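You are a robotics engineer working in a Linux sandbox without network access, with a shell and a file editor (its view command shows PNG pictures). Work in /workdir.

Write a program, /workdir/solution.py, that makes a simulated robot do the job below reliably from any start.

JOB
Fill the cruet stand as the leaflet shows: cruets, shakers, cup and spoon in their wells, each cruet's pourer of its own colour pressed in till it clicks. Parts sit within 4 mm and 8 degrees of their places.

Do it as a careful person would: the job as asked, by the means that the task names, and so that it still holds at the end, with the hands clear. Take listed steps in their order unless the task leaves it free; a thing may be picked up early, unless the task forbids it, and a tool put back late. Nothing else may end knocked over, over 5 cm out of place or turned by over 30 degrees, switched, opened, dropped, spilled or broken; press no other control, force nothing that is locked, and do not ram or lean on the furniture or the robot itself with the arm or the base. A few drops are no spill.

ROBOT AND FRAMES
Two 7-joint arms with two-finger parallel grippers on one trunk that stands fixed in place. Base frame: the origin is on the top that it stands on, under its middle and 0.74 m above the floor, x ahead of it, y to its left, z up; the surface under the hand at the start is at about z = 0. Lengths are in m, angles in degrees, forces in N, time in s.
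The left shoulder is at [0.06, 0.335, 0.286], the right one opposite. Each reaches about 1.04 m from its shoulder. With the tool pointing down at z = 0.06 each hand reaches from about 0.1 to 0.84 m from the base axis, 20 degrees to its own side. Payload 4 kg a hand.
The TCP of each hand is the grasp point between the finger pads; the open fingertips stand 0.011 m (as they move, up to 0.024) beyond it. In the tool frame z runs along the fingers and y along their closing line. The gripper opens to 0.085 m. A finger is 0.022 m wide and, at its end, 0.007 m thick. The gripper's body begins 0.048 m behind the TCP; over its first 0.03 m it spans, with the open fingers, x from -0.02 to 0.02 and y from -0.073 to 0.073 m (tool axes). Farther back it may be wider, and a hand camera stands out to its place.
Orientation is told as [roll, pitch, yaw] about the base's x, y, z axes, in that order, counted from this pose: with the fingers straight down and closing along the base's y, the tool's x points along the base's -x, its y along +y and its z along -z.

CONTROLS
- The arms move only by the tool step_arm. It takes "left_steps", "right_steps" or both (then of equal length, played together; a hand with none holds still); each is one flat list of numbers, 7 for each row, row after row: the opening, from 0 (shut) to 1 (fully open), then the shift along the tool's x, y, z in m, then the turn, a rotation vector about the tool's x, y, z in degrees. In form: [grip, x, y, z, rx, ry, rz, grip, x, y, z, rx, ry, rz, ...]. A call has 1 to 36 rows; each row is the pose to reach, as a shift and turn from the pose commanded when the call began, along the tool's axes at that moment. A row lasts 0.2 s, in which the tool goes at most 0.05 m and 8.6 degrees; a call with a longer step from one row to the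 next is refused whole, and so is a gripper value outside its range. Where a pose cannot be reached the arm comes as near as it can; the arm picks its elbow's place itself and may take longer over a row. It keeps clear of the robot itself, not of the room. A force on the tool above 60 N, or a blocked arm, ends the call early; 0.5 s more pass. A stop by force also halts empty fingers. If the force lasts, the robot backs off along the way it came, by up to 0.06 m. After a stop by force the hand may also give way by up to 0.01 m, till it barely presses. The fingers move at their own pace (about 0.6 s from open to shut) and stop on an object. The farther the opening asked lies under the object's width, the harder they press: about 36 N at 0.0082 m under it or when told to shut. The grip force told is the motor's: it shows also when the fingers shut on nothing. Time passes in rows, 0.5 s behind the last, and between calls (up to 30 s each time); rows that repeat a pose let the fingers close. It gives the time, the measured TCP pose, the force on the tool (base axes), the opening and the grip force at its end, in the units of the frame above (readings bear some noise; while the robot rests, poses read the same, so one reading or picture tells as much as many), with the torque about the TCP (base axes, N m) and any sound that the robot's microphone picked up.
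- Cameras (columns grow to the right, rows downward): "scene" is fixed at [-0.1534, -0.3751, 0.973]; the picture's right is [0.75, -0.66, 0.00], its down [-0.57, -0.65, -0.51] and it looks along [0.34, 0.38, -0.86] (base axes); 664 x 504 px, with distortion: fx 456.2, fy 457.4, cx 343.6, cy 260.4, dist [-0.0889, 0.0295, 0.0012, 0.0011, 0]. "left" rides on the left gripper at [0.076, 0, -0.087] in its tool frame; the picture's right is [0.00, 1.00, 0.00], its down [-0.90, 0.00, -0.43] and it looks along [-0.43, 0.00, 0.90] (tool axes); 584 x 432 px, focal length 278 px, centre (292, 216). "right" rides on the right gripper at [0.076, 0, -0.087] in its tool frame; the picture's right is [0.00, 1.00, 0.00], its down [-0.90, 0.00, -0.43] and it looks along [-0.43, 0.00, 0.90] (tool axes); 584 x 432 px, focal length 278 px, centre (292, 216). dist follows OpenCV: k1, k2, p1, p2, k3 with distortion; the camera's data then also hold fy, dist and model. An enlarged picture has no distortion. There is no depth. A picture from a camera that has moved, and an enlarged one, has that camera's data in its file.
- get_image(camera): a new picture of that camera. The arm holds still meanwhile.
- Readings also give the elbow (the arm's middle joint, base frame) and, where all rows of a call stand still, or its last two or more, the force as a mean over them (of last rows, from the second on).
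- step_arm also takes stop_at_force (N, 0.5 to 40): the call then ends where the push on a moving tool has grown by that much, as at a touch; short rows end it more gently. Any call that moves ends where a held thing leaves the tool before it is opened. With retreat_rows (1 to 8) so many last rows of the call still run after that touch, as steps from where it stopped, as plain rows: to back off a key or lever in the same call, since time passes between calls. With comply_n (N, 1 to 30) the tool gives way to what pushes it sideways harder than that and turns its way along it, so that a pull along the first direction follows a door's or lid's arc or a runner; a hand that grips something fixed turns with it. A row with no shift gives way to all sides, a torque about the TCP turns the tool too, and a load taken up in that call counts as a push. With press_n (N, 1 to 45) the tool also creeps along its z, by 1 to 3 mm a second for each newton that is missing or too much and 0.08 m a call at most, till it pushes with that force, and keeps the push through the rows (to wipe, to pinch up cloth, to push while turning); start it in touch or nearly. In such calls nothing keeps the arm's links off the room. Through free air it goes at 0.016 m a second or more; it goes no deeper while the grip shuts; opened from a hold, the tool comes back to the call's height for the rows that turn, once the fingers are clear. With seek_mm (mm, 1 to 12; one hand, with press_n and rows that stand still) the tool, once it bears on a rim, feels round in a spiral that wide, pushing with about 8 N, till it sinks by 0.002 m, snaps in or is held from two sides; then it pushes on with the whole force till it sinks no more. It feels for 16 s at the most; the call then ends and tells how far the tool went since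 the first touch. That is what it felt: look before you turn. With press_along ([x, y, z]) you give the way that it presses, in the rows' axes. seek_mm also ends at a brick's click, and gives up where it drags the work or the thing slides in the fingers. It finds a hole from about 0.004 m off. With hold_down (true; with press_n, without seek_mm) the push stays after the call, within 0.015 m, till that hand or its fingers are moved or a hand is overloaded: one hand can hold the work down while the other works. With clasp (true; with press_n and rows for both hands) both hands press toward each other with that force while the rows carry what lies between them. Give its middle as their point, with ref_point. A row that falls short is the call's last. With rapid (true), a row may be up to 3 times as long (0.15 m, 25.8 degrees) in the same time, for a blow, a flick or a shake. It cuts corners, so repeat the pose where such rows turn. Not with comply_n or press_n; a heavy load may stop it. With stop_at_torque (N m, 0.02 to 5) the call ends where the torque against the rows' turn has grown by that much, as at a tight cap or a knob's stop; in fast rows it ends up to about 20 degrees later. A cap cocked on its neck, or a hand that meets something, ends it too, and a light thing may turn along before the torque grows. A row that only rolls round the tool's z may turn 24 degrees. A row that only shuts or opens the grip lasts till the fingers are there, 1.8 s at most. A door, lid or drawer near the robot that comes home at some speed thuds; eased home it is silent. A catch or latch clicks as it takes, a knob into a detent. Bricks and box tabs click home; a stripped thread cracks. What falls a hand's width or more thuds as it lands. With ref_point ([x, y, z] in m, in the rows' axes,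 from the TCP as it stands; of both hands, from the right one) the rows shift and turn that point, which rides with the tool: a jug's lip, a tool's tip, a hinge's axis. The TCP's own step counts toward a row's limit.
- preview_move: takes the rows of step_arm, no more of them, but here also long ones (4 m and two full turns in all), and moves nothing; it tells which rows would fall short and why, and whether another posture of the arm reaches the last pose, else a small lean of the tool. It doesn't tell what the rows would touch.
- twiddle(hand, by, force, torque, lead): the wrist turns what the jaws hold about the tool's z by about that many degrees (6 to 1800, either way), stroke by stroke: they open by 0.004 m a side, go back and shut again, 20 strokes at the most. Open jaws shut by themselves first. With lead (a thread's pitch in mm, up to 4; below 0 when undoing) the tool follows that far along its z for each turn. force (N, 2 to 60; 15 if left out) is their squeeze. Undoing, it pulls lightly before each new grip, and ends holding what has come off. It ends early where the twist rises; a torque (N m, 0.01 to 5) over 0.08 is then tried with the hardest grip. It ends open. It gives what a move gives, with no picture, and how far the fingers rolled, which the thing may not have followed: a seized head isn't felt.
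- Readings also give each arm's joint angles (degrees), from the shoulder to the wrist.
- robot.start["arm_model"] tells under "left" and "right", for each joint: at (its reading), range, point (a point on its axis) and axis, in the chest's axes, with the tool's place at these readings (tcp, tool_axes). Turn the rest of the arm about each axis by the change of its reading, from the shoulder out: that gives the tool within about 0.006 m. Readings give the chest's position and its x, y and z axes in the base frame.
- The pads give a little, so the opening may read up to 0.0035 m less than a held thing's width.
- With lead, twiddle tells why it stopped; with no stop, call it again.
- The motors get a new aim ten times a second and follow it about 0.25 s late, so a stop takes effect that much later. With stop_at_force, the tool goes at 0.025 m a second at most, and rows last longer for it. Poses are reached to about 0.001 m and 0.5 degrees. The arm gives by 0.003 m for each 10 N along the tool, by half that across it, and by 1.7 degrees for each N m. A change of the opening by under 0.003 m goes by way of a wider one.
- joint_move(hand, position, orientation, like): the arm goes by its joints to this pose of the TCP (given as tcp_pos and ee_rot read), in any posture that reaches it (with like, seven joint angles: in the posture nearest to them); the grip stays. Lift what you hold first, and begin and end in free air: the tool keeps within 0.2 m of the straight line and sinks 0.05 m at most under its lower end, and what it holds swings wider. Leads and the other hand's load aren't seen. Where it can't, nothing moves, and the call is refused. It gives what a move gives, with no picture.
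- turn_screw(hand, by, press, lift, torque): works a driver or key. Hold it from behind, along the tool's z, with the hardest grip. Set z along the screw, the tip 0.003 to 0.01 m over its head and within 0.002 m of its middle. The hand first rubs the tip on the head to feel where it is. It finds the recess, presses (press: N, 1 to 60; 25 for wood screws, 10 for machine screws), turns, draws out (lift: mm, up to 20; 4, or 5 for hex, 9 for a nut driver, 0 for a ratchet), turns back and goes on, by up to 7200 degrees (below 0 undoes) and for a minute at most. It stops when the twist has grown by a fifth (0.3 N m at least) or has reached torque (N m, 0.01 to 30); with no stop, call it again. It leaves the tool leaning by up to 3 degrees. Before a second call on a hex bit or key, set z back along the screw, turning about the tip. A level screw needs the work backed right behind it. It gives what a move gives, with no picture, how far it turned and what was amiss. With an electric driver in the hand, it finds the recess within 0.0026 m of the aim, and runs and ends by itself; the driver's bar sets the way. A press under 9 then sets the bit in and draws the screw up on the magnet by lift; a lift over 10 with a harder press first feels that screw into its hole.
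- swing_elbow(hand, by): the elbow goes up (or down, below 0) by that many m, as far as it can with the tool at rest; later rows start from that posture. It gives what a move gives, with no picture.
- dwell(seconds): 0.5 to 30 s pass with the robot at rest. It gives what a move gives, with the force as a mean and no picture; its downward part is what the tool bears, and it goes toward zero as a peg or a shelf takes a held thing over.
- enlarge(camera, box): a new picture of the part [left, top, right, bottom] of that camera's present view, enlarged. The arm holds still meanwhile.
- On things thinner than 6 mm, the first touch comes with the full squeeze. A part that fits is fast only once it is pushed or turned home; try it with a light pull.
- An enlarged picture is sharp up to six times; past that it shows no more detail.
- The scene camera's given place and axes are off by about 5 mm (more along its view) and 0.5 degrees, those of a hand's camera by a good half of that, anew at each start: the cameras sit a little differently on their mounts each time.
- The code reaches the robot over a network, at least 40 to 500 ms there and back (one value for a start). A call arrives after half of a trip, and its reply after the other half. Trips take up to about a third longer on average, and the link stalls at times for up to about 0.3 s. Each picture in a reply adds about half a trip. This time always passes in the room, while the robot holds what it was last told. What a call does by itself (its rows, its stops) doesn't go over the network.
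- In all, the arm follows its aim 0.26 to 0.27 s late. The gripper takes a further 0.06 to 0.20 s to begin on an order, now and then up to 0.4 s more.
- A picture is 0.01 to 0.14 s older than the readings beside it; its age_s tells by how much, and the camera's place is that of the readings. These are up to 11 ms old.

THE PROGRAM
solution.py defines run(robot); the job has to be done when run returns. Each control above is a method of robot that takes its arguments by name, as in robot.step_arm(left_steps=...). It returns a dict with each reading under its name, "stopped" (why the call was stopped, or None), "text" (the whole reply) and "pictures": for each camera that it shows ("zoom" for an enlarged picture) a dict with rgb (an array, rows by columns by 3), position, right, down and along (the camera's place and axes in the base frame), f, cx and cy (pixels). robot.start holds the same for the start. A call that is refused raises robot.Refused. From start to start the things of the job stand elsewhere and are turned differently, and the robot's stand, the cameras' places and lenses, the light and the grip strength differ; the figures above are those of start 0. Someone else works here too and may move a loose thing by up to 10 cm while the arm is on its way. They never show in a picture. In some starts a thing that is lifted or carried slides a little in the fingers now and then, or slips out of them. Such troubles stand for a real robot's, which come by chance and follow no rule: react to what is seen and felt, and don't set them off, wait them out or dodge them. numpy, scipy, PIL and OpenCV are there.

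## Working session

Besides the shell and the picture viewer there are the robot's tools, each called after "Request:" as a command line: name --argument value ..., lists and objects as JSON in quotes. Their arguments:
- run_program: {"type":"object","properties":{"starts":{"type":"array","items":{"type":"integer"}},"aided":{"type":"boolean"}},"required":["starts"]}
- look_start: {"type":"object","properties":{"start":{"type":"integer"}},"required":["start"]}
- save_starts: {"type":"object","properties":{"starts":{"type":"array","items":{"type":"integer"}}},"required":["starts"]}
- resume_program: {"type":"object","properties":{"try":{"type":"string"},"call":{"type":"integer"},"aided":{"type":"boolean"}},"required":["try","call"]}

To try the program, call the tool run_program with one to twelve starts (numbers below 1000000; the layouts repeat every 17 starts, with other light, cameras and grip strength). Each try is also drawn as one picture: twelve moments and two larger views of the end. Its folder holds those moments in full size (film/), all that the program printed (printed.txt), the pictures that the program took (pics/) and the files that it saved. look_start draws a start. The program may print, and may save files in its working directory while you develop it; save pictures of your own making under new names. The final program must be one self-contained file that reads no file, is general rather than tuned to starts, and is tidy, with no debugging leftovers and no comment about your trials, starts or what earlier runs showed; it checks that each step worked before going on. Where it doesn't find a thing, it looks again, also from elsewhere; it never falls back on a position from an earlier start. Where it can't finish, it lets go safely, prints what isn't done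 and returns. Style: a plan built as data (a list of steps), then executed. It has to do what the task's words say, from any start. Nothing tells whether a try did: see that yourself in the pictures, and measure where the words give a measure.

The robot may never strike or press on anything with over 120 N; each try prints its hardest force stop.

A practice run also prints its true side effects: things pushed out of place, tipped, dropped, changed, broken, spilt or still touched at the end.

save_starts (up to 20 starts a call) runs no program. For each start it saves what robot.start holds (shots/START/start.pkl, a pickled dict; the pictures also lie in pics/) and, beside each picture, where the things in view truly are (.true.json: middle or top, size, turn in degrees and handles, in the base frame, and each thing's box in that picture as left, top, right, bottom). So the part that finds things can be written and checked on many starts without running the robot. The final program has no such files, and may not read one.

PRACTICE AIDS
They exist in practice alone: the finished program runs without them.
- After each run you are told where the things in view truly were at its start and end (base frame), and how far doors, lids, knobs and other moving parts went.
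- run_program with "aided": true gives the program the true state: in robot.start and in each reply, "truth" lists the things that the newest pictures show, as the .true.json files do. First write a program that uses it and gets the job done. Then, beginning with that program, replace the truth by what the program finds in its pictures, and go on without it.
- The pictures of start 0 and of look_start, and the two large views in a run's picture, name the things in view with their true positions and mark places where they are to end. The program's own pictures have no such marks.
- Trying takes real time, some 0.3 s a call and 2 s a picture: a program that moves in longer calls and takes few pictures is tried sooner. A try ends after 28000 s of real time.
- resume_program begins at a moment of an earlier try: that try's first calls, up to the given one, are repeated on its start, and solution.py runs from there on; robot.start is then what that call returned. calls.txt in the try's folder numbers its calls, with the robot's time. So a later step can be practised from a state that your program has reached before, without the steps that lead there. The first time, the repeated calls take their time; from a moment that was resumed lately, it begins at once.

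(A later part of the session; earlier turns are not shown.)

```bash
cd /workdir && cat dev/p1_base.py dev/p2_shapes.py dev/p3_arm.py
```

```text
"""Fill the cruet stand as its leaflet shows."""
import collections
import contextlib
import copy
import itertools

import cv2
import numpy as np
from scipy import ndimage
from scipy.spatial import ConvexHull
from scipy.spatial.transform import Rotation

MM = 0.001
EX, EY, EZ = np.eye(3)
SKEW = np.cross(np.eye(3)[:, None], np.eye(3)).transpose(0, 2, 1)


# ---------------------------------------------------------------- poses

def norm(v):
    return np.sqrt(np.einsum("...i,...i", v, v))


def unit(v):
    v = np.asarray(v, float)
    return v / (norm(v)[..., None] + 1e-12)


def turn(axis, degrees):
    """Rotation matrices about one axis, for one angle or an array of them."""
    k = SKEW @ unit(axis)
    a = np.radians(degrees)[..., None, None]
    return np.eye(3) + np.sin(a) * k + (1 - np.cos(a)) * (k @ k)


def from_vector(v):
    return Rotation.from_rotvec(v).as_matrix()


def to_vector(rotation):
    return Rotation.from_matrix(rotation).as_rotvec()


def angle(a, b):
    return np.degrees(np.arccos(np.clip(np.sum(unit(a) * unit(b), -1), -1, 1)))


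def wrap(degrees):
    return (degrees + 180) % 360 - 180


def frame(position=(0, 0, 0), rotation=np.eye(3)):
    """4 x 4 poses; both arguments may be arrays of many."""
    position, rotation = np.asarray(position, float), np.asarray(rotation, float)
    pose = np.zeros(np.broadcast_shapes(position.shape[:-1], rotation.shape[:-2]) + (4, 4))
    pose[..., :3, :3], pose[..., :3, 3], pose[..., 3, 3] = rotation, position, 1
    return pose


def flat(x, y, yaw=0.0, z=0.0):
    return frame(np.stack(np.broadcast_arrays(x, y, z), -1), turn(EZ, yaw))


def heading(pose):
    return np.degrees(np.arctan2(pose[..., 1, 0], pose[..., 0, 0]))


def inverse(pose):
    back = np.swapaxes(pose[..., :3, :3], -1, -2)
    return frame(-(back @ pose[..., :3, 3:])[..., 0], back)


def carry(pose, points):
    """Points (n x 3) of a frame, in the frame that holds it; for one pose or many."""
    return points @ np.swapaxes(pose[..., :3, :3], -1, -2) + pose[..., None, :3, 3]


def local(pose, points):
    return (points - pose[:3, 3]) @ pose[:3, :3]


def shifted(pose, shift):
    return frame(pose[..., :3, 3] + shift, pose[..., :3, :3])


def between(a, b, share):
    """Poses on the straight way from a to b."""
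    share = np.asarray(share, float)[:, None]
    spin = to_vector(b[:3, :3] @ a[:3, :3].T)
    return frame(a[:3, 3] + share * (b[:3, 3] - a[:3, 3]), from_vector(share * spin) @ a[:3, :3])


def apart(a, b):
    """Distance and angle between two poses."""
    return norm(a[:3, 3] - b[:3, 3]), np.degrees(norm(to_vector(a[:3, :3].T @ b[:3, :3])))


def grid(*axes):
    return np.stack(np.meshgrid(*axes, indexing="ij"), -1).reshape(-1, len(axes))



# ---------------------------------------------------------------- shapes (given in mm)
# An outline is an array (n, 3, 3): for each point its place, its tangent and its outward side.
# A patch is an array (n, 2, 3): points of a surface and their normals.

def ring(count):
    return turn(EZ, np.arange(count) * 360 / count) @ EX


def circle(x, y, z, radius, side=1):
    out = ring(int(np.clip(1.6 * radius, 8, 40)))
    return np.stack([(out * radius + [x, y, z]) * MM, np.cross(EZ, out), side * out], 1)


def line(a, b, out, spacing=8):
    a, b = np.array(a, float), np.array(b, float)
    count = max(2, round(norm(b - a) / spacing))
    places = a + (b - a) * ((np.arange(count) + 0.5) / count)[:, None]
    return np.stack(np.broadcast_arrays(places * MM, unit(b - a), np.array(out, float)), 1)


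def rectangle(x0, x1, y0, y1, z, spacing=8):
    return np.vstack([line((x0, y0, z), (x1, y0, z), -EY, spacing), line((x0, y1, z), (x1, y1, z), EY, spacing),
                      line((x0, y0, z), (x0, y1, z), -EX, spacing), line((x1, y0, z), (x1, y1, z), EX, spacing)])


def patch(places, normals):
    return np.stack(np.broadcast_arrays(np.asarray(places) * MM, np.asarray(normals, float)), 1)


def disc(z, radius):
    return patch(np.vstack([ring(3) * radius * 0.3, ring(9) * radius * 0.8]) + EZ * z, EZ)


def moved(pose, marks):
    """An outline or a patch of a frame, in the frame that holds it."""
    marks = marks @ pose[:3, :3].T
    marks[:, 0] += pose[:3, 3]
    return marks


def beyond(*gaps):
    """Signed distance to a box or cylinder, from the gaps along its own axes."""
    outside = np.sqrt(sum(np.maximum(g, 0) ** 2 for g in gaps))
    return outside + np.minimum(np.maximum.reduce(gaps), 0)


class Shape:
    """A solid, known by its signed distance, points on its skin, and its edges."""

    def __init__(self, skin, edges):
        self.skin, self.edges = skin, edges
        self.centre = (skin.min(0) + skin.max(0)) / 2
        self.reach = norm(skin - self.centre).max()

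    def contains(self, p):
        return self.distance(p) < -0.3 * MM

    def outline(self, eye):
        return self.edges


class Blocks(Shape):
    """Boxes (x0, x1, y0, y1, z0, z1) with upright holes (x, y, radius, floor) in the last one's top."""

    def __init__(self, boxes, holes=(), edges=()):
        top = boxes[-1][5]
        spans = np.reshape(boxes, (-1, 3, 2)) * MM
        self.middles, self.halves = spans.mean(2), (spans[..., 1] - spans[..., 0]) / 2
        self.holes = np.reshape(holes, (-1, 4)) * MM
        super().__init__(np.vstack([grid(*span) for span in spans]), np.vstack(
            [rectangle(*box[:4], box[5]) for box in boxes] + [circle(x, y, top, r, -1) for x, y, r, _ in holes]
            + list(edges)))

    def distance(self, p):
        gap = np.minimum.reduce([beyond(*np.moveaxis(np.abs(p - m) - h, -1, 0))
                                 for m, h in zip(self.middles, self.halves)])
        inside = gap < 0
        if inside.any() and len(self.holes):
            p = p[inside][:, None]
            room = np.minimum(self.holes[:, 2] - norm(p[..., :2] - self.holes[:, :2]), p[..., 2] - self.holes[:, 3])
            gap[inside] = np.maximum(gap[inside], room.max(1))
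        return gap


class Easel(Shape):
    """A sheet that leans back on a prop; its face is towards -y."""

    def __init__(self, half_width, half_depth, ridge, height):
        feet = [(x, y, 0) for x in (-half_width, half_width) for y in (-half_depth, half_depth)]
        tops = [(x, ridge, height) for x in (-half_width, half_width)]
        super().__init__(np.array(feet + tops) * MM, np.vstack(
            [line(feet[0], feet[2], -EY), line(feet[0], tops[0], -EX), line(feet[2], tops[1], EX)]))
        self.planes = ConvexHull(self.skin).equations
        self.face = patch([np.add((x, -half_depth, 0), np.array([0, ridge + half_depth, height]) * up)
                           for x in np.linspace(15 - half_width, half_width - 15, 14) for up in (0.03, 0.2, 0.4)],
                          unit([0, -height, ridge + half_depth]))

    def distance(self, p):
        return (p @ self.planes[:, :3].T + self.planes[:, 3]).max(-1)


class Round(Shape):
    """A turned shape: a profile of (height, radius) and its sharp rims (height, radius, side)."""

    def __init__(self, profile, rims):
        self.z, self.r = np.transpose(profile) * MM
        self.height = self.z[-1] - self.z[0]
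        self.levels = np.arange(self.z[0] + MM, self.z[-1], self.height / 26)
        heights = np.union1d(self.z, self.levels[2::5])
        skin = ring(12) * self.radius(heights)[:, None, None] + EZ * heights[:, None, None]
        super().__init__(skin.reshape(-1, 3), np.vstack([circle(0, 0, *rim) for rim in rims]))

    def radius(self, z):
        return np.interp(z, self.z, self.r, left=0, right=0)

    def slope(self, z):
        return (np.interp(z + 0.3 * MM, self.z, self.r) - np.interp(z - 0.3 * MM, self.z, self.r)) / (0.6 * MM)

    def band(self, *heights):
        """The patch all round at these heights."""
        return np.vstack([patch(ring(8) * self.radius(z * MM) / MM + EZ * z, unit(ring(8) - EZ * self.slope(z * MM)))
                          for z in heights])

    def distance(self, p):
        rho, z = np.hypot(p[..., 0], p[..., 1]), p[..., 2]
        return np.minimum.reduce([
            beyond(rho - np.interp(z, [z0, z1], [r0, r1]), np.maximum(z0 - z, z - z1))
            for z0, z1, r0, r1 in zip(self.z, self.z[1:], self.r, self.r[1:]) if z1 - z0 > MM])

    def contains(self, p):
        return np.hypot(p[..., 0], p[..., 1]) < self.radius(p[..., 2]) - 0.15 * MM

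    def outline(self, eye):
        z = self.levels[::int(np.clip(0.9 / (norm(unit(eye)[:2]) + 1e-6), 1, 6))]
        r, slope = self.radius(z), self.slope(z)
        cosine = (r + slope * (eye[2] - z)) / (norm(eye[:2]) + 1e-9)
        z, r, slope, cosine = (np.tile(v[np.abs(cosine) < 0.97], 2) for v in (z, r, slope, cosine))
        a = np.arctan2(eye[1], eye[0]) + np.arccos(cosine) * np.repeat([1, -1], len(z) // 2)
        out = np.stack([np.cos(a), np.sin(a), 0 * a], 1)
        places = out * r[:, None] + EZ * z[:, None]
        normals = unit(out - EZ * slope[:, None])
        return np.vstack([np.stack([places, unit(np.cross(normals, eye - places)), normals], 1), self.edges])


class Spoon(Shape):
    """The handle runs along z from its tip; the bowl opens towards -y."""

    def __init__(self):
        self.bowl = Round([(-16.5, 8), (-13, 14), (-7, 19.5), (0, 22.5)], [(0, 22.5, 1)])
        self.seat = frame(np.array([0, -1.5, 110.5]) * MM, turn(EX, 90))
        self.handle = Blocks([(-7, 7, -1, 1, 0, 88)])
        spine = [(0, 0, z) for z in range(6, 88, 8)]
        self.face = np.vstack([patch(spine, -EY), patch(spine[::2], EY), moved(self.seat, disc(0, 21)),
                               moved(self.seat, self.bowl.band(-15))])
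        super().__init__(
            np.vstack([grid([-7, 7], [-1, 1], np.linspace(0, 88, 9)) * MM, carry(self.seat, self.bowl.skin[::2])]),
            np.vstack([line((-7, -1, 3), (-7, -1, 87), -EX, 3.5), line((7, -1, 3), (7, -1, 87), EX, 3.5),
                       line((-5, -1, 0), (5, -1, 0), -EZ, 2)]))

    def distance(self, p):
        return np.minimum(self.handle.distance(p), self.bowl.distance(local(self.seat, p)))

    def contains(self, p):
        return (self.handle.distance(p) < -0.8 * MM) | self.bowl.contains(local(self.seat, p))

    def outline(self, eye):
        return np.vstack([self.edges, moved(self.seat, self.bowl.outline(local(self.seat, eye)))])


STAND_TOP, WELL_FLOOR = 38, 14
WELLS = {"oil cruet": (-100.5, 42, 23), "balsamic cruet": (-33.5, 42, 23), "lemon cruet": (33.5, 42, 23),
         "syrup cruet": (100.5, 42, 23), "salt shaker": (36, -30, 18.5), "pepper shaker": (100, -30, 18.5),
         "cup": (-94, -36, 26.6)}
SLOT = (-26, -30)
STAND = Blocks([(-135, 135, -75, 75, 0, STAND_TOP)], [(*well, WELL_FLOOR) for well in WELLS.values()],
               [rectangle(SLOT[0] - 8, SLOT[0] + 8, SLOT[1] - 2, SLOT[1] + 2, STAND_TOP, 4)])
BOARD = Blocks([(-125, 125, -125, 125, 0, 12)])
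DRYING_BOARD = Blocks([(-125, 125, -125, 125, 0, 12), (45, 105, 10, 50, 12, 36), (-112, 112, -100, -58, 12, 36)],
                      [(x, -79, 8.7, 12) for x in (-81.5, -27.2, 27.2, 81.5)])
LEAFLET = Easel(210, 96.5, 35, 265)
CRUET = Round([(0, 19), (3, 22), (79, 22), (88, 20.3), (98, 15.7), (104, 13.1), (118, 13.1)],
              [(118, 13.0, 1), (118, 8.6, -1), (0, 19, 1), (3, 22, 1)])
POURER = Round([(0, 5.3), (3, 7.7), (13.99, 7.7), (14, 13.5), (26, 13.1), (28, 11), (30, 4.8), (58, 3)],
               [(14, 13.5, 1), (26, 13.1, 1), (58, 3, 1), (0, 5.3, 1)])
SHAKER = Round([(0, 15.3), (2, 17.4), (65, 17.5), (67.5, 14), (69, 7)], [(2, 17.4, 1), (55, 17.5, 1), (65, 17.5, 1)])
CUP = Round([(0, 21.3), (2, 23.4), (56, 28.8)], [(56, 28.6, 1), (1, 22.6, 1)])
SPOON = Spoon()


# ---------------------------------------------------------------- the robot's own body
# A capsule is a row of two end points and a radius.

HANDS = ("left", "right")
DOWN = np.diag([-1.0, 1.0, -1.0])
FULL_OPENING = 85 * MM
TRUNK = np.array([(0, 0, 10, 0, 0, 40, 52), (50, -6, 102, -95, -6, 102, 22), (50, 6, 102, -95, 6, 102, 22),
                  (0, 0, 110, -190, 0, 800, 20)]) * MM


def other(hand):
    return HANDS[hand == "left"]


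def fingertip(width):
    """How far the fingertips stand beyond the TCP at this opening."""
    return np.sqrt((57.15 * MM) ** 2 - (width / 2 - 6 * MM) ** 2) - 33.15 * MM


def finger_capsules(width):
    h, t = width / 2 / MM, fingertip(width) / MM
    bend_y, bend_z = np.interp(h, [0, 42.5], [56, 62]), np.interp(h, [0, 42.5], [-60, -88])
    one = np.array(
        [(x, h + 3.5, t - 3, x, h + 3.5, t - 36, 3.5) for x in (-8, 0, 8)]
        + [(x, h + 7, t - 14, x, h + 9, t - 38, 6) for x in (-5.5, 5.5)]
        + [(x, h + 9, t - 45, x, 13, -72, 8) for x in (-11, 11)]
        + [(0, h + 12, t - 44, 0, h + 22, t - 50, 11), (0, h + 22, t - 50, 0, bend_y, bend_z, 11),
           (0, bend_y, bend_z, 0, 31, -88, 11)])
    return np.vstack([one, one * [1, -1, 1, 1, -1, 1, 1]]) * MM


PALM = np.array([(0, -24, -68, 0, 24, -68, 21), (0, -24, -88, 0, 24, -88, 23), (0, 0, -120, 0, 0, -150, 42),
                 (-41, 0, -92, -41, 0, -105, 20)]) * MM
CAMERA_BODY = np.array([(81, 0, -97, 50, 0, -120, 22), (56, -28, -150, 56, 28, -150, 27)]) * MM
BULK = np.array([(0, -50, -70, 0, 50, -70, 28), (0, 0, 0, 0, 0, -150, 40), (75, 0, -100, 50, 0, -150, 38)]) * MM


def placed(pose, capsules):
    return np.hstack([carry(pose, capsules[:, :3]), carry(pose, capsules[:, 3:6]), capsules[:, 6:]])


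def beads(capsules):
    """Spheres (rows of a centre and a radius) that fill capsules."""
    rows = []
    for capsule in capsules:
        a, b, radius = capsule[:3], capsule[3:6], capsule[6]
        count = int(np.ceil(norm(b - a) / max(radius, 7 * MM))) + 1
        rows.append(np.column_stack([np.linspace(a, b, count), np.full(count, radius)]))
    return np.vstack(rows)


def hand_beads(width):
    """The gripper as spheres, with a margin on its body."""
    return np.vstack([beads(finger_capsules(width)), beads(np.vstack([PALM, CAMERA_BODY])) + [0, 0, 0, 5 * MM]])


class Kinematics:
    """One arm's joints, with the wrist always bent the same way; every method takes many postures at once."""
    LINK_RADII = np.array([52, 56, 50, 46]) * MM

    def __init__(self, start, hand):
        model = start["arm_model"][hand]
        chest = frame(start["chest position"], np.transpose(start["chest axes"]))
        self.rest, self.limits = np.array(model["at"]), np.array(model["range"])
        self.limits[5, 0] = 6
        self.points = carry(chest, np.array(model["point"]))
        self.axes = unit(model["axis"]) @ chest[:3, :3].T
        self.tool = chest @ frame(model["tcp"], np.transpose(model["tool_axes"]))
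        points, axes, self.upright = self.forward(np.zeros(7))
        self.signs = np.sign(axes @ (EY + EZ))
        self.shoulder = np.append(points[0, :2], points[1, 2])
        self.upper, self.fore, self.hand = np.diff([*points[1::2, 2], self.upright[2, 3]])

    def forward(self, q):
        """Points on the joints' axes, these axes, and the tool's pose."""
        a, skews = np.radians(q - self.rest)[..., None, None], np.moveaxis(SKEW @ self.axes.T, -1, 0)
        spins = np.eye(3) + np.sin(a) * skews + (1 - np.cos(a)) * (skews @ skews)
        moves = frame(self.points - (spins @ self.points[..., None])[..., 0], spins)
        for i in range(1, 7):
            moves[..., i, :, :] = moves[..., i - 1, :, :] @ moves[..., i, :, :]
        points, axes = ((moves[..., :3, :3] @ v[..., None])[..., 0] for v in (self.points, self.axes))
        return points + moves[..., :3, 3], axes, moves[..., 6, :, :] @ self.tool

    def skeleton(self, q):
        """Foot, shoulder, elbow, wrist and flange, and the tool's pose."""
        points, _, tool = self.forward(q)
        fixed = np.broadcast_to([self.shoulder * [1, 1, 0], self.shoulder], q.shape[:-1] + (2, 3))
        flange = carry(tool, np.array([[0, 0, -0.16]]))
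        return np.concatenate([fixed, points[..., 3:6:2, :], flange], -2), tool

    def capsules(self, q):
        joints = self.skeleton(q)[0]
        return np.column_stack([joints[:-1], joints[1:], self.LINK_RADII])

    def follow(self, q, goal, rounds=3):
        """The postures that the arm slides into on its way from q to nearby tool poses."""
        for _ in range(rounds):
            points, axes, tool = self.forward(q)
            rates = np.concatenate([np.cross(axes, tool[..., None, :3, 3] - points), axes], -1)
            error = np.concatenate([goal[..., :3, 3] - tool[..., :3, 3],
                                    np.cross(tool[..., :3, :3], goal[..., :3, :3], axis=-2).sum(-1) / 2], -1)
            pull = np.linalg.solve(np.swapaxes(rates, -1, -2) @ rates + 1e-5 * np.eye(6), error[..., None])
            q = q + np.degrees(rates @ pull)[..., 0]
        return q

    def slack(self, q):
        """Degrees left to the nearest joint limit."""
        return np.minimum(q - self.limits[:, 0], self.limits[:, 1] - q).min(-1)

    def may_reach(self, goal):
        span = norm(goal[..., :3, 3] - self.hand * goal[..., :3, 2] - self.shoulder)
        return (span > 0.25) & (span < self.upper + self.fore - 0.012)

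    def postures(self, goal, swings=np.arange(-75, 76, 15)):
        """All postures for one tool pose, with the elbow swung by these angles from the top."""
        if not self.may_reach(goal):
            return np.zeros((0, 7))
        wrist = goal[:3, 3] - self.hand * goal[:3, 2] - self.shoulder
        span, along = norm(wrist), unit(wrist)
        foot = (self.upper ** 2 - self.fore ** 2 + span ** 2) / (2 * span)
        top = unit(EZ - along[2] * along) * np.sqrt(self.upper ** 2 - foot ** 2)
        elbow = foot * along + turn(along, swings) @ top

        def aim(direction, side):
            return (np.degrees(np.arctan2(side * direction[:, 1], side * direction[:, 0])),
                    side * angle(direction, EZ))

        found = []
        for shoulder_side in (1, -1):
            q1, q2 = aim(elbow, shoulder_side)
            spin = turn(EZ, q1) @ turn(EY, q2)
            q3, q4 = aim(np.einsum("nji,nj->ni", spin, wrist - elbow), 1)
            left = np.swapaxes(spin @ turn(EZ, q3) @ turn(EY, q4), 1, 2) @ goal[:3, :3] @ self.upright[:3, :3].T
            q5, q6 = aim(left[:, :, 2], self.signs[5])
            q7 = aim(left[:, 2] * [-1, 1, 1], self.signs[5])[0]
            found.append(np.stack([q1, q2, q3, q4, q5, q6, q7], 1) * self.signs)
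        q = np.vstack(found)
        q = self.follow(q[self.slack(q) > 0], goal, 2)
        return q[(self.slack(q) > 3) & (norm(self.forward(q)[2][:, :3, 3] - goal[:3, 3]) < MM)]
```

```bash
cd /workdir && cat dev/p4_vision.py dev/p5_find.py
```

```text
# ---------------------------------------------------------------- pictures

class Thing:
    """A shape with patches of known tone (the first is the most telling) and, once found, a pose."""

    def __init__(self, name, shape, paint, pose=None):
        self.name, self.shape, self.paint, self.pose = name, shape, paint, pose
        if pose is not None:
            self.centre, self.skin = carry(pose, shape.centre[None])[0], carry(pose, shape.skin)
            self.low, self.high = self.skin.min(0) - MM, self.skin.max(0) + MM

    def at(self, pose):
        return Thing(self.name, self.shape, self.paint, pose)

    def spun(self, spin, shift=0):
        """The thing turned about its centre, and shifted."""
        return self.at(frame(self.centre + shift, spin) @ shifted(self.pose, -self.centre))

    def distance(self, points):
        return self.shape.distance(local(self.pose, points))


# A tone is a band of colours from dark to bright, each as log(red / green), log(green / blue) and
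# log(green) less those of the stand's wood, and the band's spread in the first two.
TONES = {
    "table": ((-0.12, 0.01, 0.0), (-0.24, -0.15, 0.95), 0.015, 0.035),
    "bamboo": ((-0.05, 0.19, -0.3), (-0.11, 0.04, 0.65), 0.012, 0.04),
    "walnut": ((0.07, 0.16, -0.8), (-0.05, -0.1, 0.35), 0.015, 0.06),
    "green": ((-0.36, 0.24, -0.45), (-0.36, 0.1, 0.4), 0.04, 0.1),
    "purple": ((0.12, -0.48, -0.9), (0.02, -0.4, 0.2), 0.06, 0.08),
    "yellow": ((-0.12, 0.72, 0.0), (-0.16, 0.52, 0.85), 0.025, 0.15),
    "orange": ((0.28, 0.44, -0.35), (0.17, 0.12, 0.4), 0.03, 0.11),
    "steel": ((-0.17, -0.12, -0.5), (-0.37, -0.38, 1.1), 0.015, 0.07),
    "white": ((-0.22, -0.17, 0.25), (-0.33, -0.31, 1.0), 0.015, 0.04),
    "black": ((-0.17, -0.08, -1.1), (-0.2, -0.1, -0.1), 0.02, 0.15),
}
BACKGROUND = {"table": 2.0, "bamboo": 1.0, "walnut": 1.0}
TONE_CELL, TONE_LOW, TONE_CELLS = np.array([0.0125, 0.025, 0.08]), np.array([-0.3, -0.4, 2.9]), (104, 88, 36)


def colour(rgb):
    logs = np.log(rgb + 8)
    return np.stack([logs[..., 0] - logs[..., 1], logs[..., 1] - logs[..., 2], logs[..., 1]], -1)


def tone_cells(rgb):
    cells = ((colour(rgb) - TONE_LOW) / TONE_CELL).astype(int)
    return np.ravel_multi_index(np.moveaxis(cells, -1, 0), TONE_CELLS, mode="clip")


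class Lens:
    """A hand camera: where it sits on its gripper, how far its focal length is off, and how it shows colours."""

    def __init__(self, picture, tool):
        axes = np.transpose([picture["right"], picture["down"], picture["along"]])
        self.mount = inverse(tool) @ frame(picture["position"], Rotation.from_matrix(axes).as_matrix())
        self.size, self.focal = np.array(picture["rgb"].shape[1::-1]), picture["f"]
        self.stretch, self.palette = 1.0, {}

    def pixels(self, tool, points):
        seen = local(tool @ self.mount, points)
        return self.size / 2 + self.focal * seen[:, :2] / np.maximum(seen[:, 2:], 0.02)

    def balance(self, wood, doubt=1.0):
        """Tabulate how likely each colour is each tone, given the colour that the stand's wood has here."""
        random, counts = np.random.default_rng(0), {}
        for name, (dark, bright, red_spread, blue_spread) in TONES.items():
            share, (red, blue, light) = random.random((60000, 1)), random.normal(size=(3, 60000)) * doubt
            blue *= blue_spread
            band = wood + dark + share * np.subtract(bright, dark)
            red, blue, green = (band + np.column_stack([red * red_spread + 0.3 * blue, blue, 0.06 * light])).T
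            rgb = np.clip(np.exp(np.column_stack([green + red, green, green - blue])) - 8, 0, 255)
            cells = np.bincount(tone_cells(rgb), minlength=np.prod(TONE_CELLS)).reshape(TONE_CELLS)
            counts[name] = ndimage.gaussian_filter(cells.astype(np.float32), 0.8).ravel()
        for name, count in counts.items():
            rivals = sum(counts[rival] * weight for rival, weight in BACKGROUND.items() if rival != name)
            self.palette[name] = count / (count + rivals + 0.3)


def sample(image, pixels):
    pixels = np.nan_to_num(pixels).astype(np.float32)
    values = cv2.remap(image, pixels.reshape(len(pixels), -1, 2), None, cv2.INTER_LINEAR, borderMode=cv2.BORDER_REPLICATE)
    return values.reshape(pixels.shape[:-1] + image.shape[2:])


class View:
    """One picture of a hand camera, with the robot's own body masked out."""
    CONTRAST = np.array([[0.2, 0.3, 0.1], [1.0, -1.0, 0.0], [0.0, 0.8, -0.8]], np.float32)
    AROUND = unit([p for p in grid(*[(-1, 0, 1)] * 3) if p.any()])

    def __init__(self, picture, lens, tool, body):
        self.lens, self.tool, self.focal = lens, tool, picture["f"]
        self.middle = np.array([picture["cx"], picture["cy"]]) - 0.5
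        self.rgb = cv2.GaussianBlur(np.asarray(picture["rgb"], np.float32), (0, 0), 0.8)
        self.features = self.rgb @ self.CONTRAST.T * np.float32(150 / np.percentile(self.rgb[..., 1], 75))
        self.body, self.cells = body, tone_cells(self.rgb)
        self.mask()

    def mask(self):
        self.open = np.zeros(self.rgb.shape[:2], np.uint8)
        self.open[3:-3, 3:-3] = 1
        for capsule in self.body:
            self.paint_over(self.open, np.linspace(capsule[:3], capsule[3:6], 6)[:, None] + self.AROUND * capsule[6] * 1.08)
        self.open = cv2.erode(self.open, np.ones((5, 5), np.uint8))

    def paint_over(self, mask, points):
        points = points[local(self.pose, points)[..., 2] > 0.02]
        if len(points) > 2:
            cv2.fillConvexPoly(mask, cv2.convexHull(np.rint(self.project(points)).astype(np.int32)), 0)

    @property
    def pose(self):
        return self.tool @ self.lens.mount

    @property
    def f(self):
        return self.focal * self.lens.stretch

    def tone(self, name):
        return self.lens.palette[name][self.cells]

    def cell_at(self, points):
        return tone_cells(sample(self.rgb, self.project(points)))

    def project(self, points):
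        seen = local(self.pose, points)
        return self.middle + self.f * seen[..., :2] / np.maximum(seen[..., 2:], 1e-3)

    def sees(self, points, things=()):
        """Which points lie in the open part of the picture with none of the things before them."""
        if not len(points):
            return np.zeros(0, bool)
        free = sample(self.open, self.project(points)) > 0
        rays = unit(self.pose[:3, 3] - points)
        if things:
            offsets = np.array([thing.centre for thing in things])[:, None] - points
            reaches, tops = np.transpose([(thing.shape.reach, thing.high[2]) for thing in things])[..., None]
            middles = np.sum(offsets * rays, -1)
            halves = np.sqrt(np.maximum(reaches ** 2 - np.sum(offsets ** 2, -1) + middles ** 2, 0))
            tests = (halves > 0) & (middles + halves > 2 * MM) & ((points[:, 2] < tops) | (rays[:, 2] < 0))
            for thing, middle, half, test in zip(things, middles, halves, tests):
                if (test := test & free).any():
                    near, far = np.maximum(middle - half, 1.5 * MM)[test, None], (middle + half)[test, None]
                    probes = points[test, None] + (near * (far / near) ** np.linspace(0, 1, 24))[..., None] * rays[test, None]
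                    free[test] = ~thing.shape.contains(local(thing.pose, probes)).any(1)
        return free

    def outline(self, thing, others=()):
        """The thing's edges that show here: places, pixels, outward directions and pixels per metre."""
        edges = moved(thing.pose, thing.shape.outline(local(thing.pose, self.pose[:3, 3])))
        edges = edges[self.sees(edges[:, 0], [thing, *others])]
        pixels = self.project(edges[:, 0])
        along, outward = (self.project(edges[:, 0] + 1e-4 * edges[:, i]) - pixels for i in (1, 2))
        normals = unit(along[:, ::-1] * [1, -1])
        normals *= np.where(np.sum(normals * outward, 1) < 0, -1, 1)[:, None]
        return edges[:, 0], pixels, normals, self.f / local(self.pose, edges[:, 0])[:, 2]

    def edge_near(self, pixels, normals, reach):
        """How far along each normal the best edge lies (pixels), and how clear it is (0 to 1)."""
        steps = np.linspace(-1.2, 1.2, 19)
        middles = pixels[:, None] + (steps * reach[:, None])[..., None] * normals[:, None]
        half = (np.maximum(reach * 0.1, 0.9)[:, None] * normals)[:, None]
        strength = norm(sample(self.features, middles + half) - sample(self.features, middles - half))
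        before, here, after = strength[:, :-2], strength[:, 1:-1], strength[:, 2:]
        worth = (here >= before) * (here >= after) * here / (here + 12) * np.exp(-steps[1:-1] ** 2)
        best = worth.argmax(1)
        before, here, after, worth = (v[np.arange(len(best)), best] for v in (before, here, after, worth))
        between_steps = np.clip((after - before) / (4 * here - 2 * before - 2 * after + 1e-6), -0.5, 0.5)
        return (steps[best + 1] + between_steps * (steps[1] - steps[0])) * reach, (worth > 0) * here / (here + 8)


def fit(thing, views, freedom, reaches, others=(), lens=None):
    """The thing moved till its edges meet those in the pictures.

    freedom holds one shift and turn (base axes, about the thing's centre) in each column, as large as
    is likely. The edges are sought within each of the reaches in turn. A given lens is adjusted too.
    """
    lens_freedom = np.array([4 * MM] * 3 + [0.01] * 3 + [0.01]) if lens else np.zeros(0)
    gone = np.zeros(freedom.shape[1] + len(lens_freedom))
    for reach in reaches:
        rates, misses, weights, scales = [], [], [], []
        for view in views:
            places, pixels, normals, density = view.outline(thing, others)
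            if not len(places):
                continue
            span = np.maximum(reach * density, 1.5)
            miss, clear = view.edge_near(pixels, normals, span)
            radial = np.sum(normals * (pixels - view.middle), 1)
            slope = np.column_stack([normals, -radial / view.f]) * density[:, None]
            pull = slope @ view.pose[:3, :3].T
            rate = np.hstack([pull, np.cross(places - thing.centre, pull)]) @ freedom
            if lens:
                own = np.column_stack([-slope, -np.cross(local(view.pose, places), slope), radial])
                rate = np.hstack([rate, own * lens_freedom * (view.lens is lens)])
            rates.append(rate), misses.append(miss), scales.append(0.3 * span)
            weights.append(clear / (1.0 + (0.3 * span) ** 2))
        if not rates:
            break
        rates, misses, weights, scales = map(np.concatenate, (rates, misses, weights, scales))
        step = np.zeros(len(gone))
        for softness in (3, 1.5, 1, 1):
            trust = weights / (1 + ((misses - rates @ step) / (softness * scales)) ** 2) ** 2
            step = np.linalg.solve((rates.T * trust) @ rates + np.eye(len(gone)), (rates.T * trust) @ misses - gone)
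        gone += step
        twist = freedom @ step[:freedom.shape[1]]
        thing = thing.spun(from_vector(twist[3:]), twist[:3])
        if lens:
            change = step[freedom.shape[1]:] * lens_freedom
            lens.mount = lens.mount @ frame(change[:3], from_vector(change[3:6]))
            lens.stretch *= 1 + change[6]
    return thing


def leeway(shift, lift, tilt, yaw):
    """A freedom for fit: sideways and upward in mm, tilting and turning in degrees."""
    return np.diag([shift * MM, shift * MM, lift * MM, *np.radians([tilt, tilt, yaw])])


# ---------------------------------------------------------------- finding things

TABLE = np.array([[0.0, -0.8], [0.76, 0.8]])
WIDE_SEARCH = np.array([16, 12, 8, 6, 4, 3]) * MM
NEAR_SEARCH = np.array([7, 5, 3.5, 2.5, 1.5]) * MM
FINE_SEARCH = np.array([2.5, 1.5, 1, 1]) * MM
FAINT, CLEAR = 0.14, 0.28
LABEL_ARC = 61


def by_worth(entries):
    return max(entries, key=lambda entry: entry[0])


def support(thing, views, others):
    """How well the pictures bear out the thing's edges and its tones, from 0 to 1."""
    edges, tones = np.zeros(2), np.zeros((len(thing.paint), 2))
    for view in views:
        _, pixels, normals, density = view.outline(thing, others)
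        if len(pixels) < 5:
            continue
        middles = pixels[:, None] + normals[:, None] * (np.maximum(0.6 * MM * density, 0.8)[:, None] * [-1, 0, 1])[..., None]
        across, along = (norm(sample(view.features, middles + way[:, None]) - sample(view.features, middles - way[:, None]))
                         for way in (normals, normals[:, ::-1] * [1, -1]))
        edges += density.mean() * np.array([np.clip((across - along) / (across + 8), 0, 1).max(1).sum(), len(pixels)])
        for total, (tone, marks) in zip(tones, thing.paint):
            places, outward = moved(thing.pose, marks).transpose(1, 0, 2)
            facing = np.maximum(np.sum(outward * unit(view.pose[:3, 3] - places), 1) - 0.25, 0) ** 2
            facing *= density.mean() * view.sees(places + 0.5 * MM * outward, [thing, *others])
            total += [facing @ view.lens.palette[tone][view.cell_at(places)], facing.sum()]
    shares = 0.2 + 0.8 * tones[:, 0] / (tones[:, 1] + 20)
    return edges[0] / (edges[1] + 5000) * np.exp(np.average(np.log(shares), weights=(tones[:, 1] + 1) ** 0.6))


class Votes:
    """For a lattice of points: in what share of the pictures each shows a tone."""

    def __init__(self, views, tones, region, heights, step, covered=()):
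        self.low, self.step = np.append(region[0], heights[0]), step
        size = tuple(int(n) for n in (region[1] - region[0]) / step + 1)
        totals = np.zeros((len(heights), size[1], size[0], len(tones) + 1), np.float32)
        for view in views:
            free = view.open.copy()
            for thing in covered:
                view.paint_over(free, thing.skin)
            layers = np.dstack([view.tone(tone) * free for tone in tones] + [free]).astype(np.float32)
            layers = cv2.GaussianBlur(layers, (0, 0), 0.3 * step * view.f / max(view.pose[2, 3], 0.15))
            camera = np.array([[view.f, 0, view.middle[0]], [0, view.f, view.middle[1]], [0, 0, 1]]) @ view.pose[:3, :3].T
            for total, z in zip(totals, heights):
                plane = camera @ np.column_stack([EX * step, EY * step, np.append(region[0], z) - view.pose[:3, 3]])
                total += cv2.warpPerspective(layers, plane, size, flags=cv2.INTER_LINEAR | cv2.WARP_INVERSE_MAP)
        self.shares = {tone: (totals[..., i] / (totals[..., -1] + 0.4)).T.copy() for i, tone in enumerate(tones)}

    def at(self, tone, points):
        cells = np.rint((points - self.low) / self.step).astype(np.int32)
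        return self.shares[tone].ravel()[np.ravel_multi_index(np.moveaxis(cells, -1, 0), self.shares[tone].shape, mode="clip")]

    def peaks(self, tone, count):
        """The places of the clearest small blots."""
        shares = self.shares[tone]
        blots = (ndimage.gaussian_filter(shares, (2.5, 2.5, 1.5)) - ndimage.gaussian_filter(shares, (7, 7, 0))).max(2)
        x, y = np.nonzero((blots == ndimage.maximum_filter(blots, 7)) & (blots > max(0.04, 0.25 * blots.max())))
        return self.low[:2] + self.step * np.column_stack([x, y])[np.argsort(-blots[x, y])[:count]]

    def best(self, marks, halo, poses):
        """Of these poses, the one that puts the marks on their tones and the halo off the first, with its worth."""
        poses = poses.reshape(-1, 4, 4)
        worth = sum(self.at(tone, carry(poses, points)).sum(1) for tone, points in marks)
        worth = worth / sum(len(points) for _, points in marks) - self.at(marks[0][0], carry(poses, halo)).mean(1)
        return worth.max(), poses[worth.argmax()]


def find_furniture(thing, views, others):
    """A large thing that stands flat on the table at its likeliest place, after its support."""
    tone, places = thing.paint[0][0], thing.paint[0][1][:, 0]
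    low, high = places.min(0) / MM - 28, places.max(0) / MM + 28
    halo = rectangle(low[0], high[0], low[1], high[1], low[2] + 28, 30)[:, 0]
    faces_robot = thing.shape is LEAFLET
    if faces_robot:
        halo = halo[halo[:, 1] < places[:, 1].min()]
    votes = Votes(views, [tone], TABLE, np.arange(places[:, 2].min(), places[:, 2].max() + 8 * MM, 8 * MM), 8 * MM, others)
    spots = grid(np.arange(0.13, 0.7, 0.02), np.arange(-0.5, 0.5, 0.02),
                 np.arange(-120, -59, 10) if faces_robot else np.arange(0, 180, 15))
    nudges = flat(*grid(*[np.arange(-5, 6) * 4 * MM] * 2, np.arange(-12, 13, 2)).T)
    found = []
    for _ in range(2):
        pose = votes.best([(tone, places)], halo, flat(*spots.T))[1]
        spots = spots[norm(spots[:, :2] - pose[:2, 3]) > 0.2]
        pose = votes.best([(tone, places)], halo, pose @ nudges)[1]
        for yaw in [0] if faces_robot else [0, 90, 180, 270]:
            guess = fit(thing.at(pose @ flat(0, 0, yaw)), views, leeway(15, 0, 0, 5), WIDE_SEARCH, others)
            found.append((support(guess, views, others), guess))
    return by_worth(found)


def table_ends(views):
    """The y of the wall on the right and of the table's left end: the two long edges that run ahead."""
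    ys = np.arange(-0.95, 0.95, 0.003)
    points = grid(np.arange(0.1, 0.62, 0.01), ys, [0]).reshape(-1, len(ys), 3)
    total, count = 0, 0.5
    for view in views:
        seen, features = (sample(image, view.project(points)) for image in (view.open, view.features))
        seen = seen[:, 4:] * seen[:, :-4]
        total, count = total + seen * norm(features[:, 4:] - features[:, :-4]), count + seen
    strength, ys = np.percentile(total / count, 30, axis=0), ys[2:-2]
    return ys[np.argmax(strength * (ys < -0.35))], ys[np.argmax(strength * (ys > 0.35))]


def clearance(points, things, most=0.09):
    """Distance from points to the table and to the things on it."""
    gaps = np.minimum(points[..., 2], most)
    low, high = points.reshape(-1, 3).min(0, initial=9) - most, points.reshape(-1, 3).max(0, initial=-9) + most
    for thing in things:
        if (thing.low < high).all() and (thing.high > low).all():
            near = ((points > thing.low - most) & (points < thing.high + most)).all(-1)
            gaps[near] = np.minimum(gaps[near], thing.distance(points[near]))
    return gaps


def ground(places, things):
    """The height of the table's or the furniture's top at these places."""
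    furniture = [thing for thing in things if isinstance(thing.shape, Blocks)]
    column = (places * [1, 1, 0])[..., None, :] + EZ * np.arange(1, STAND_TOP, 2)[:, None] * MM
    return np.sum(clearance(column, furniture, MM) < 0, -1) * 2 * MM


def unrest(thing, others):
    """How far the thing is sunk into others, or could still drop or tip."""
    gaps = clearance(thing.skin, others, 0.04)
    behind = np.maximum(ring(8) @ (thing.centre - thing.skin).T, 0)
    return max(-gaps.min(), (gaps + 0.3 * behind).min(1).max())


def merit(thing, views, others):
    odds = 0.9 if thing.shape is SPOON and thing.pose[2, 1] > 0.5 else 1
    return odds * support(thing, views, others) / (1 + (max(unrest(thing, others) - 2.5 * MM, 0) / (10 * MM)) ** 2)


def showing(views, thing, count=5):
    """The nearest of the views that show the thing."""
    views = [view for view in views if view.sees(thing.skin).mean() > 0.5]
    return sorted(views, key=lambda view: norm(view.pose[:3, 3] - thing.centre) / view.f)[:count]


def settle(thing, views, others, reaches=NEAR_SEARCH):
    """A loose thing fitted to the pictures, upright on what is under it if it stands, after its merit."""
    free = fit(thing, views, leeway(6, 5, 10, 10), reaches, others)
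    best = merit(free, views, others), free
    if thing.shape is not SPOON and angle(free.pose[:3, 2], EZ) < 25:
        standing = thing.at(flat(*free.centre[:2], heading(free.pose), ground(free.centre, others)))
        standing = fit(standing, views, leeway(6, 0, 0, 0), reaches, others)
        if (worth := merit(standing, views, others)) > 0.92 * best[0]:
            return worth, standing
    return best


def polish(thing, views, others):
    """The best of settling a thing either way round, also from a little along its axis."""
    found = []
    for reverse in (False, True):
        if reverse and thing.shape is SPOON:
            thing = thing.at(thing.pose @ frame(0 * EX, turn(EZ, 180)))
        elif reverse:
            thing = thing.spun(turn(np.cross(thing.pose[:3, 2], EZ) + 1e-3 * EX, 180))
        for slide in (0, -8 * MM, 8 * MM):
            found.append(settle(thing.at(shifted(thing.pose, slide * thing.pose[:3, 2])), views, others))
    return by_worth(found)


def leaning(tilts, step=15, roll=0):
    """Attitudes whose z leans by these angles, to every side; at no roll their -y looks upward."""
    return np.vstack([turn(EZ, np.arange(0, 360, step)) @ turn(EX, -tilt) @ turn(EZ, roll) for tilt in tilts])


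def attitudes(shape):
    """Groups of attitudes that a loose thing may rest in."""
    if shape is SPOON:
        return [leaning((64, 73, 82), 7.5), leaning((91, 102), 7.5), leaning((80, 92), 7.5, 180)]
    groups = [np.eye(3)[None], leaning((83, 90, 97)), leaning((20,), 30), leaning((45, 65), 20)]
    return groups + [turn(EX, 180)[None]] * (shape is not POURER)


def find_part(part, views, others, region):
    """A loose part at its likeliest place, after its merit."""
    shape, tones = part.shape, [tone for tone, _ in part.paint]
    votes = Votes(views, tones, region, np.arange(2, 126, 4) * MM, 4 * MM,
                  [thing for thing in others if not isinstance(thing.shape, Blocks)])
    marks = [(tone, patches[:, 0] - 0.08 * shape.reach * patches[:, 1] * (shape is not SPOON)) for tone, patches in part.paint]
    anchor = SPOON.seat[:3, 3] if shape is SPOON else marks[0][1].mean(0)
    halo = shape.centre + np.random.default_rng(0).uniform(-1, 1, (6000, 3)) * (shape.reach + 9 * MM)
    halo = halo[np.argsort(np.abs(shape.distance(halo) - 9 * MM))[:40]]
    guesses = []
    for peak in votes.peaks(tones[0], 12):
        corner = np.append(peak - 0.16, 0)
        relief = ground(corner + grid(*[np.arange(54) * 6 * MM] * 2, [0]), others).reshape(54, 54)
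        relief = ndimage.minimum_filter(relief, 3)

        def resting(spot, step, spins):
            poses = frame(np.append(spot, 0) + grid(*[np.arange(-2, 3) * step] * 2, [0])[:, None], spins) @ frame(-anchor)
            skin = carry(poses, shape.skin[::2])
            x, y = np.moveaxis(np.clip(np.rint((skin - corner)[..., :2] / (6 * MM)).astype(int), 0, 53), -1, 0)
            return shifted(poses, EZ * (relief[x, y] - skin[..., 2]).max(-1)[..., None])

        for spins in attitudes(shape):
            worth, pose = votes.best(marks, halo, resting(peak, shape.reach / 5, spins))
            guesses.append(votes.best(marks, halo, resting(carry(pose, anchor[None])[0, :2], 3.5 * MM, spins)))
    guesses.sort(key=lambda guess: -guess[0])
    guesses = [part.at(pose) for worth, pose in guesses[:14] if worth > 0.4 * guesses[0][0]]
    if not guesses:
        return 0.0, part
    part = by_worth(settle(guess, showing(views, guess), others) for guess in guesses)[1]
    views = showing(views, part)
    best = polish(part, views, others)
    if best[0] < CLEAR:
        pivot = np.vstack([points for _, points in marks]).mean(0)
        for spin in leaning((20, 50, 88), 30):
            guess = part.at(frame(carry(part.pose, pivot[None])[0], spin) @ frame(-pivot))
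            guess = part.at(shifted(guess.pose, EZ * (ground(guess.centre, others) - guess.skin[:, 2].min())))
            best = by_worth([best, settle(guess, views, others, WIDE_SEARCH[1:])])
        best = polish(best[1], views, others)
    return best


def find_parts(parts, views, others, region):
    """Several loose parts; where two claim one place, the one that fits it better gets it."""
    found = [(*find_part(part, views, others, region), len(others)) for part in parts]
    others, accepted = list(others), []
    while found:
        found.sort(key=lambda entry: entry[0])
        worth, part, known = found.pop()
        rivals = others[known:]
        if rivals and worth > 0 and (worth < CLEAR or clearance((part.skin + part.centre) / 2, rivals).min() < 0):
            found.append((*find_part(part, views, others, region), len(others)))
        elif worth > FAINT:
            accepted.append(part)
            others.append(part)
    return accepted


def labelled(cruet, views, others):
    """The cruet turned about its axis so that its label lies towards its -y, and how plainly the label shows."""
    out, heights = ring(360), np.array([41, 51, 58, 65, 75])
    points = carry(cruet.pose, ((22.3 * out[:, None] + EZ * heights[:, None]) * MM).reshape(-1, 3))
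    paler, steps, weights = np.zeros((3, 360))
    for view in views:
        sight = view.pose[:3, 3] - points[2::5]
        weight = np.maximum(np.sum(out @ cruet.pose[:3, :3].T * unit(sight), 1) - 0.2, 0) * view.f / norm(sight)
        weight *= view.sees(points, [cruet, *others]).reshape(360, 5).all(1)
        blue = sample(view.rgb, view.project(points))[:, 2].reshape(360, 5) + 8
        paper, glass = blue[:, 1:4].max(1), blue[:, ::4].mean(1)
        paler += weight * np.clip(np.log(paper / glass) / 0.3 - 1, -1, 1)
        steps += weight * np.gradient(paper - glass)
        weights += weight
    evidence = paler / np.maximum(weights, 150)
    window = ndimage.gaussian_filter1d(ndimage.uniform_filter1d(evidence, 2 * LABEL_ARC + 1, mode="wrap"), 1.5, mode="wrap")
    window += 0.01 * ndimage.gaussian_filter1d(evidence, 40, mode="wrap")
    steps = ndimage.gaussian_filter1d(steps / np.maximum(weights, 400), 2.5, mode="wrap")
    ends = np.roll(steps, LABEL_ARC) - np.roll(steps, -LABEL_ARC)
    middle = np.argmax(ends + 20 * window * (np.abs(wrap(np.arange(360) - window.argmax())) < 14))
    return cruet.at(cruet.pose @ flat(0, 0, middle + 90.0)), window[middle]


CRUETS = {"oil cruet": "green", "balsamic cruet": "purple", "lemon cruet": "yellow", "syrup cruet": "orange"}


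def all_things():
    wood = patch(grid(np.linspace(-122, 122, 9), [-64, -38, -14, 22, 42, 64], [STAND_TOP]), EZ)
    bamboo = patch(grid(*[np.linspace(-112, 112, 6)] * 2, [12]), EZ)
    furniture = [Thing("stand", STAND, [("walnut", wood)]), Thing("drying board", DRYING_BOARD, [("bamboo", bamboo)]),
                 Thing("bamboo board", BOARD, [("bamboo", bamboo)]), Thing("leaflet", LEAFLET, [("white", LEAFLET.face)])]
    parts = [Thing(name, CRUET, [(tone, CRUET.band(10, 25, 40, 76, 86, 96, 110))]) for name, tone in CRUETS.items()]
    parts += [Thing(tone + " pourer", POURER, [(tone, POURER.band(17, 22, 27, 29)), ("black", POURER.band(7))])
              for tone in CRUETS.values()]
    parts += [Thing(name, SHAKER, [("steel", np.vstack([disc(68, 14), SHAKER.band(60)])), (tone, SHAKER.band(5, 20, 34, 51))])
              for name, tone in (("salt shaker", "white"), ("pepper shaker", "black"))]
    parts += [Thing("cup", CUP, [("steel", np.vstack([disc(56, 27), disc(56, 18), CUP.band(28)]))]),
              Thing("spoon", SPOON, [("steel", SPOON.face)])]
    return furniture, parts
```

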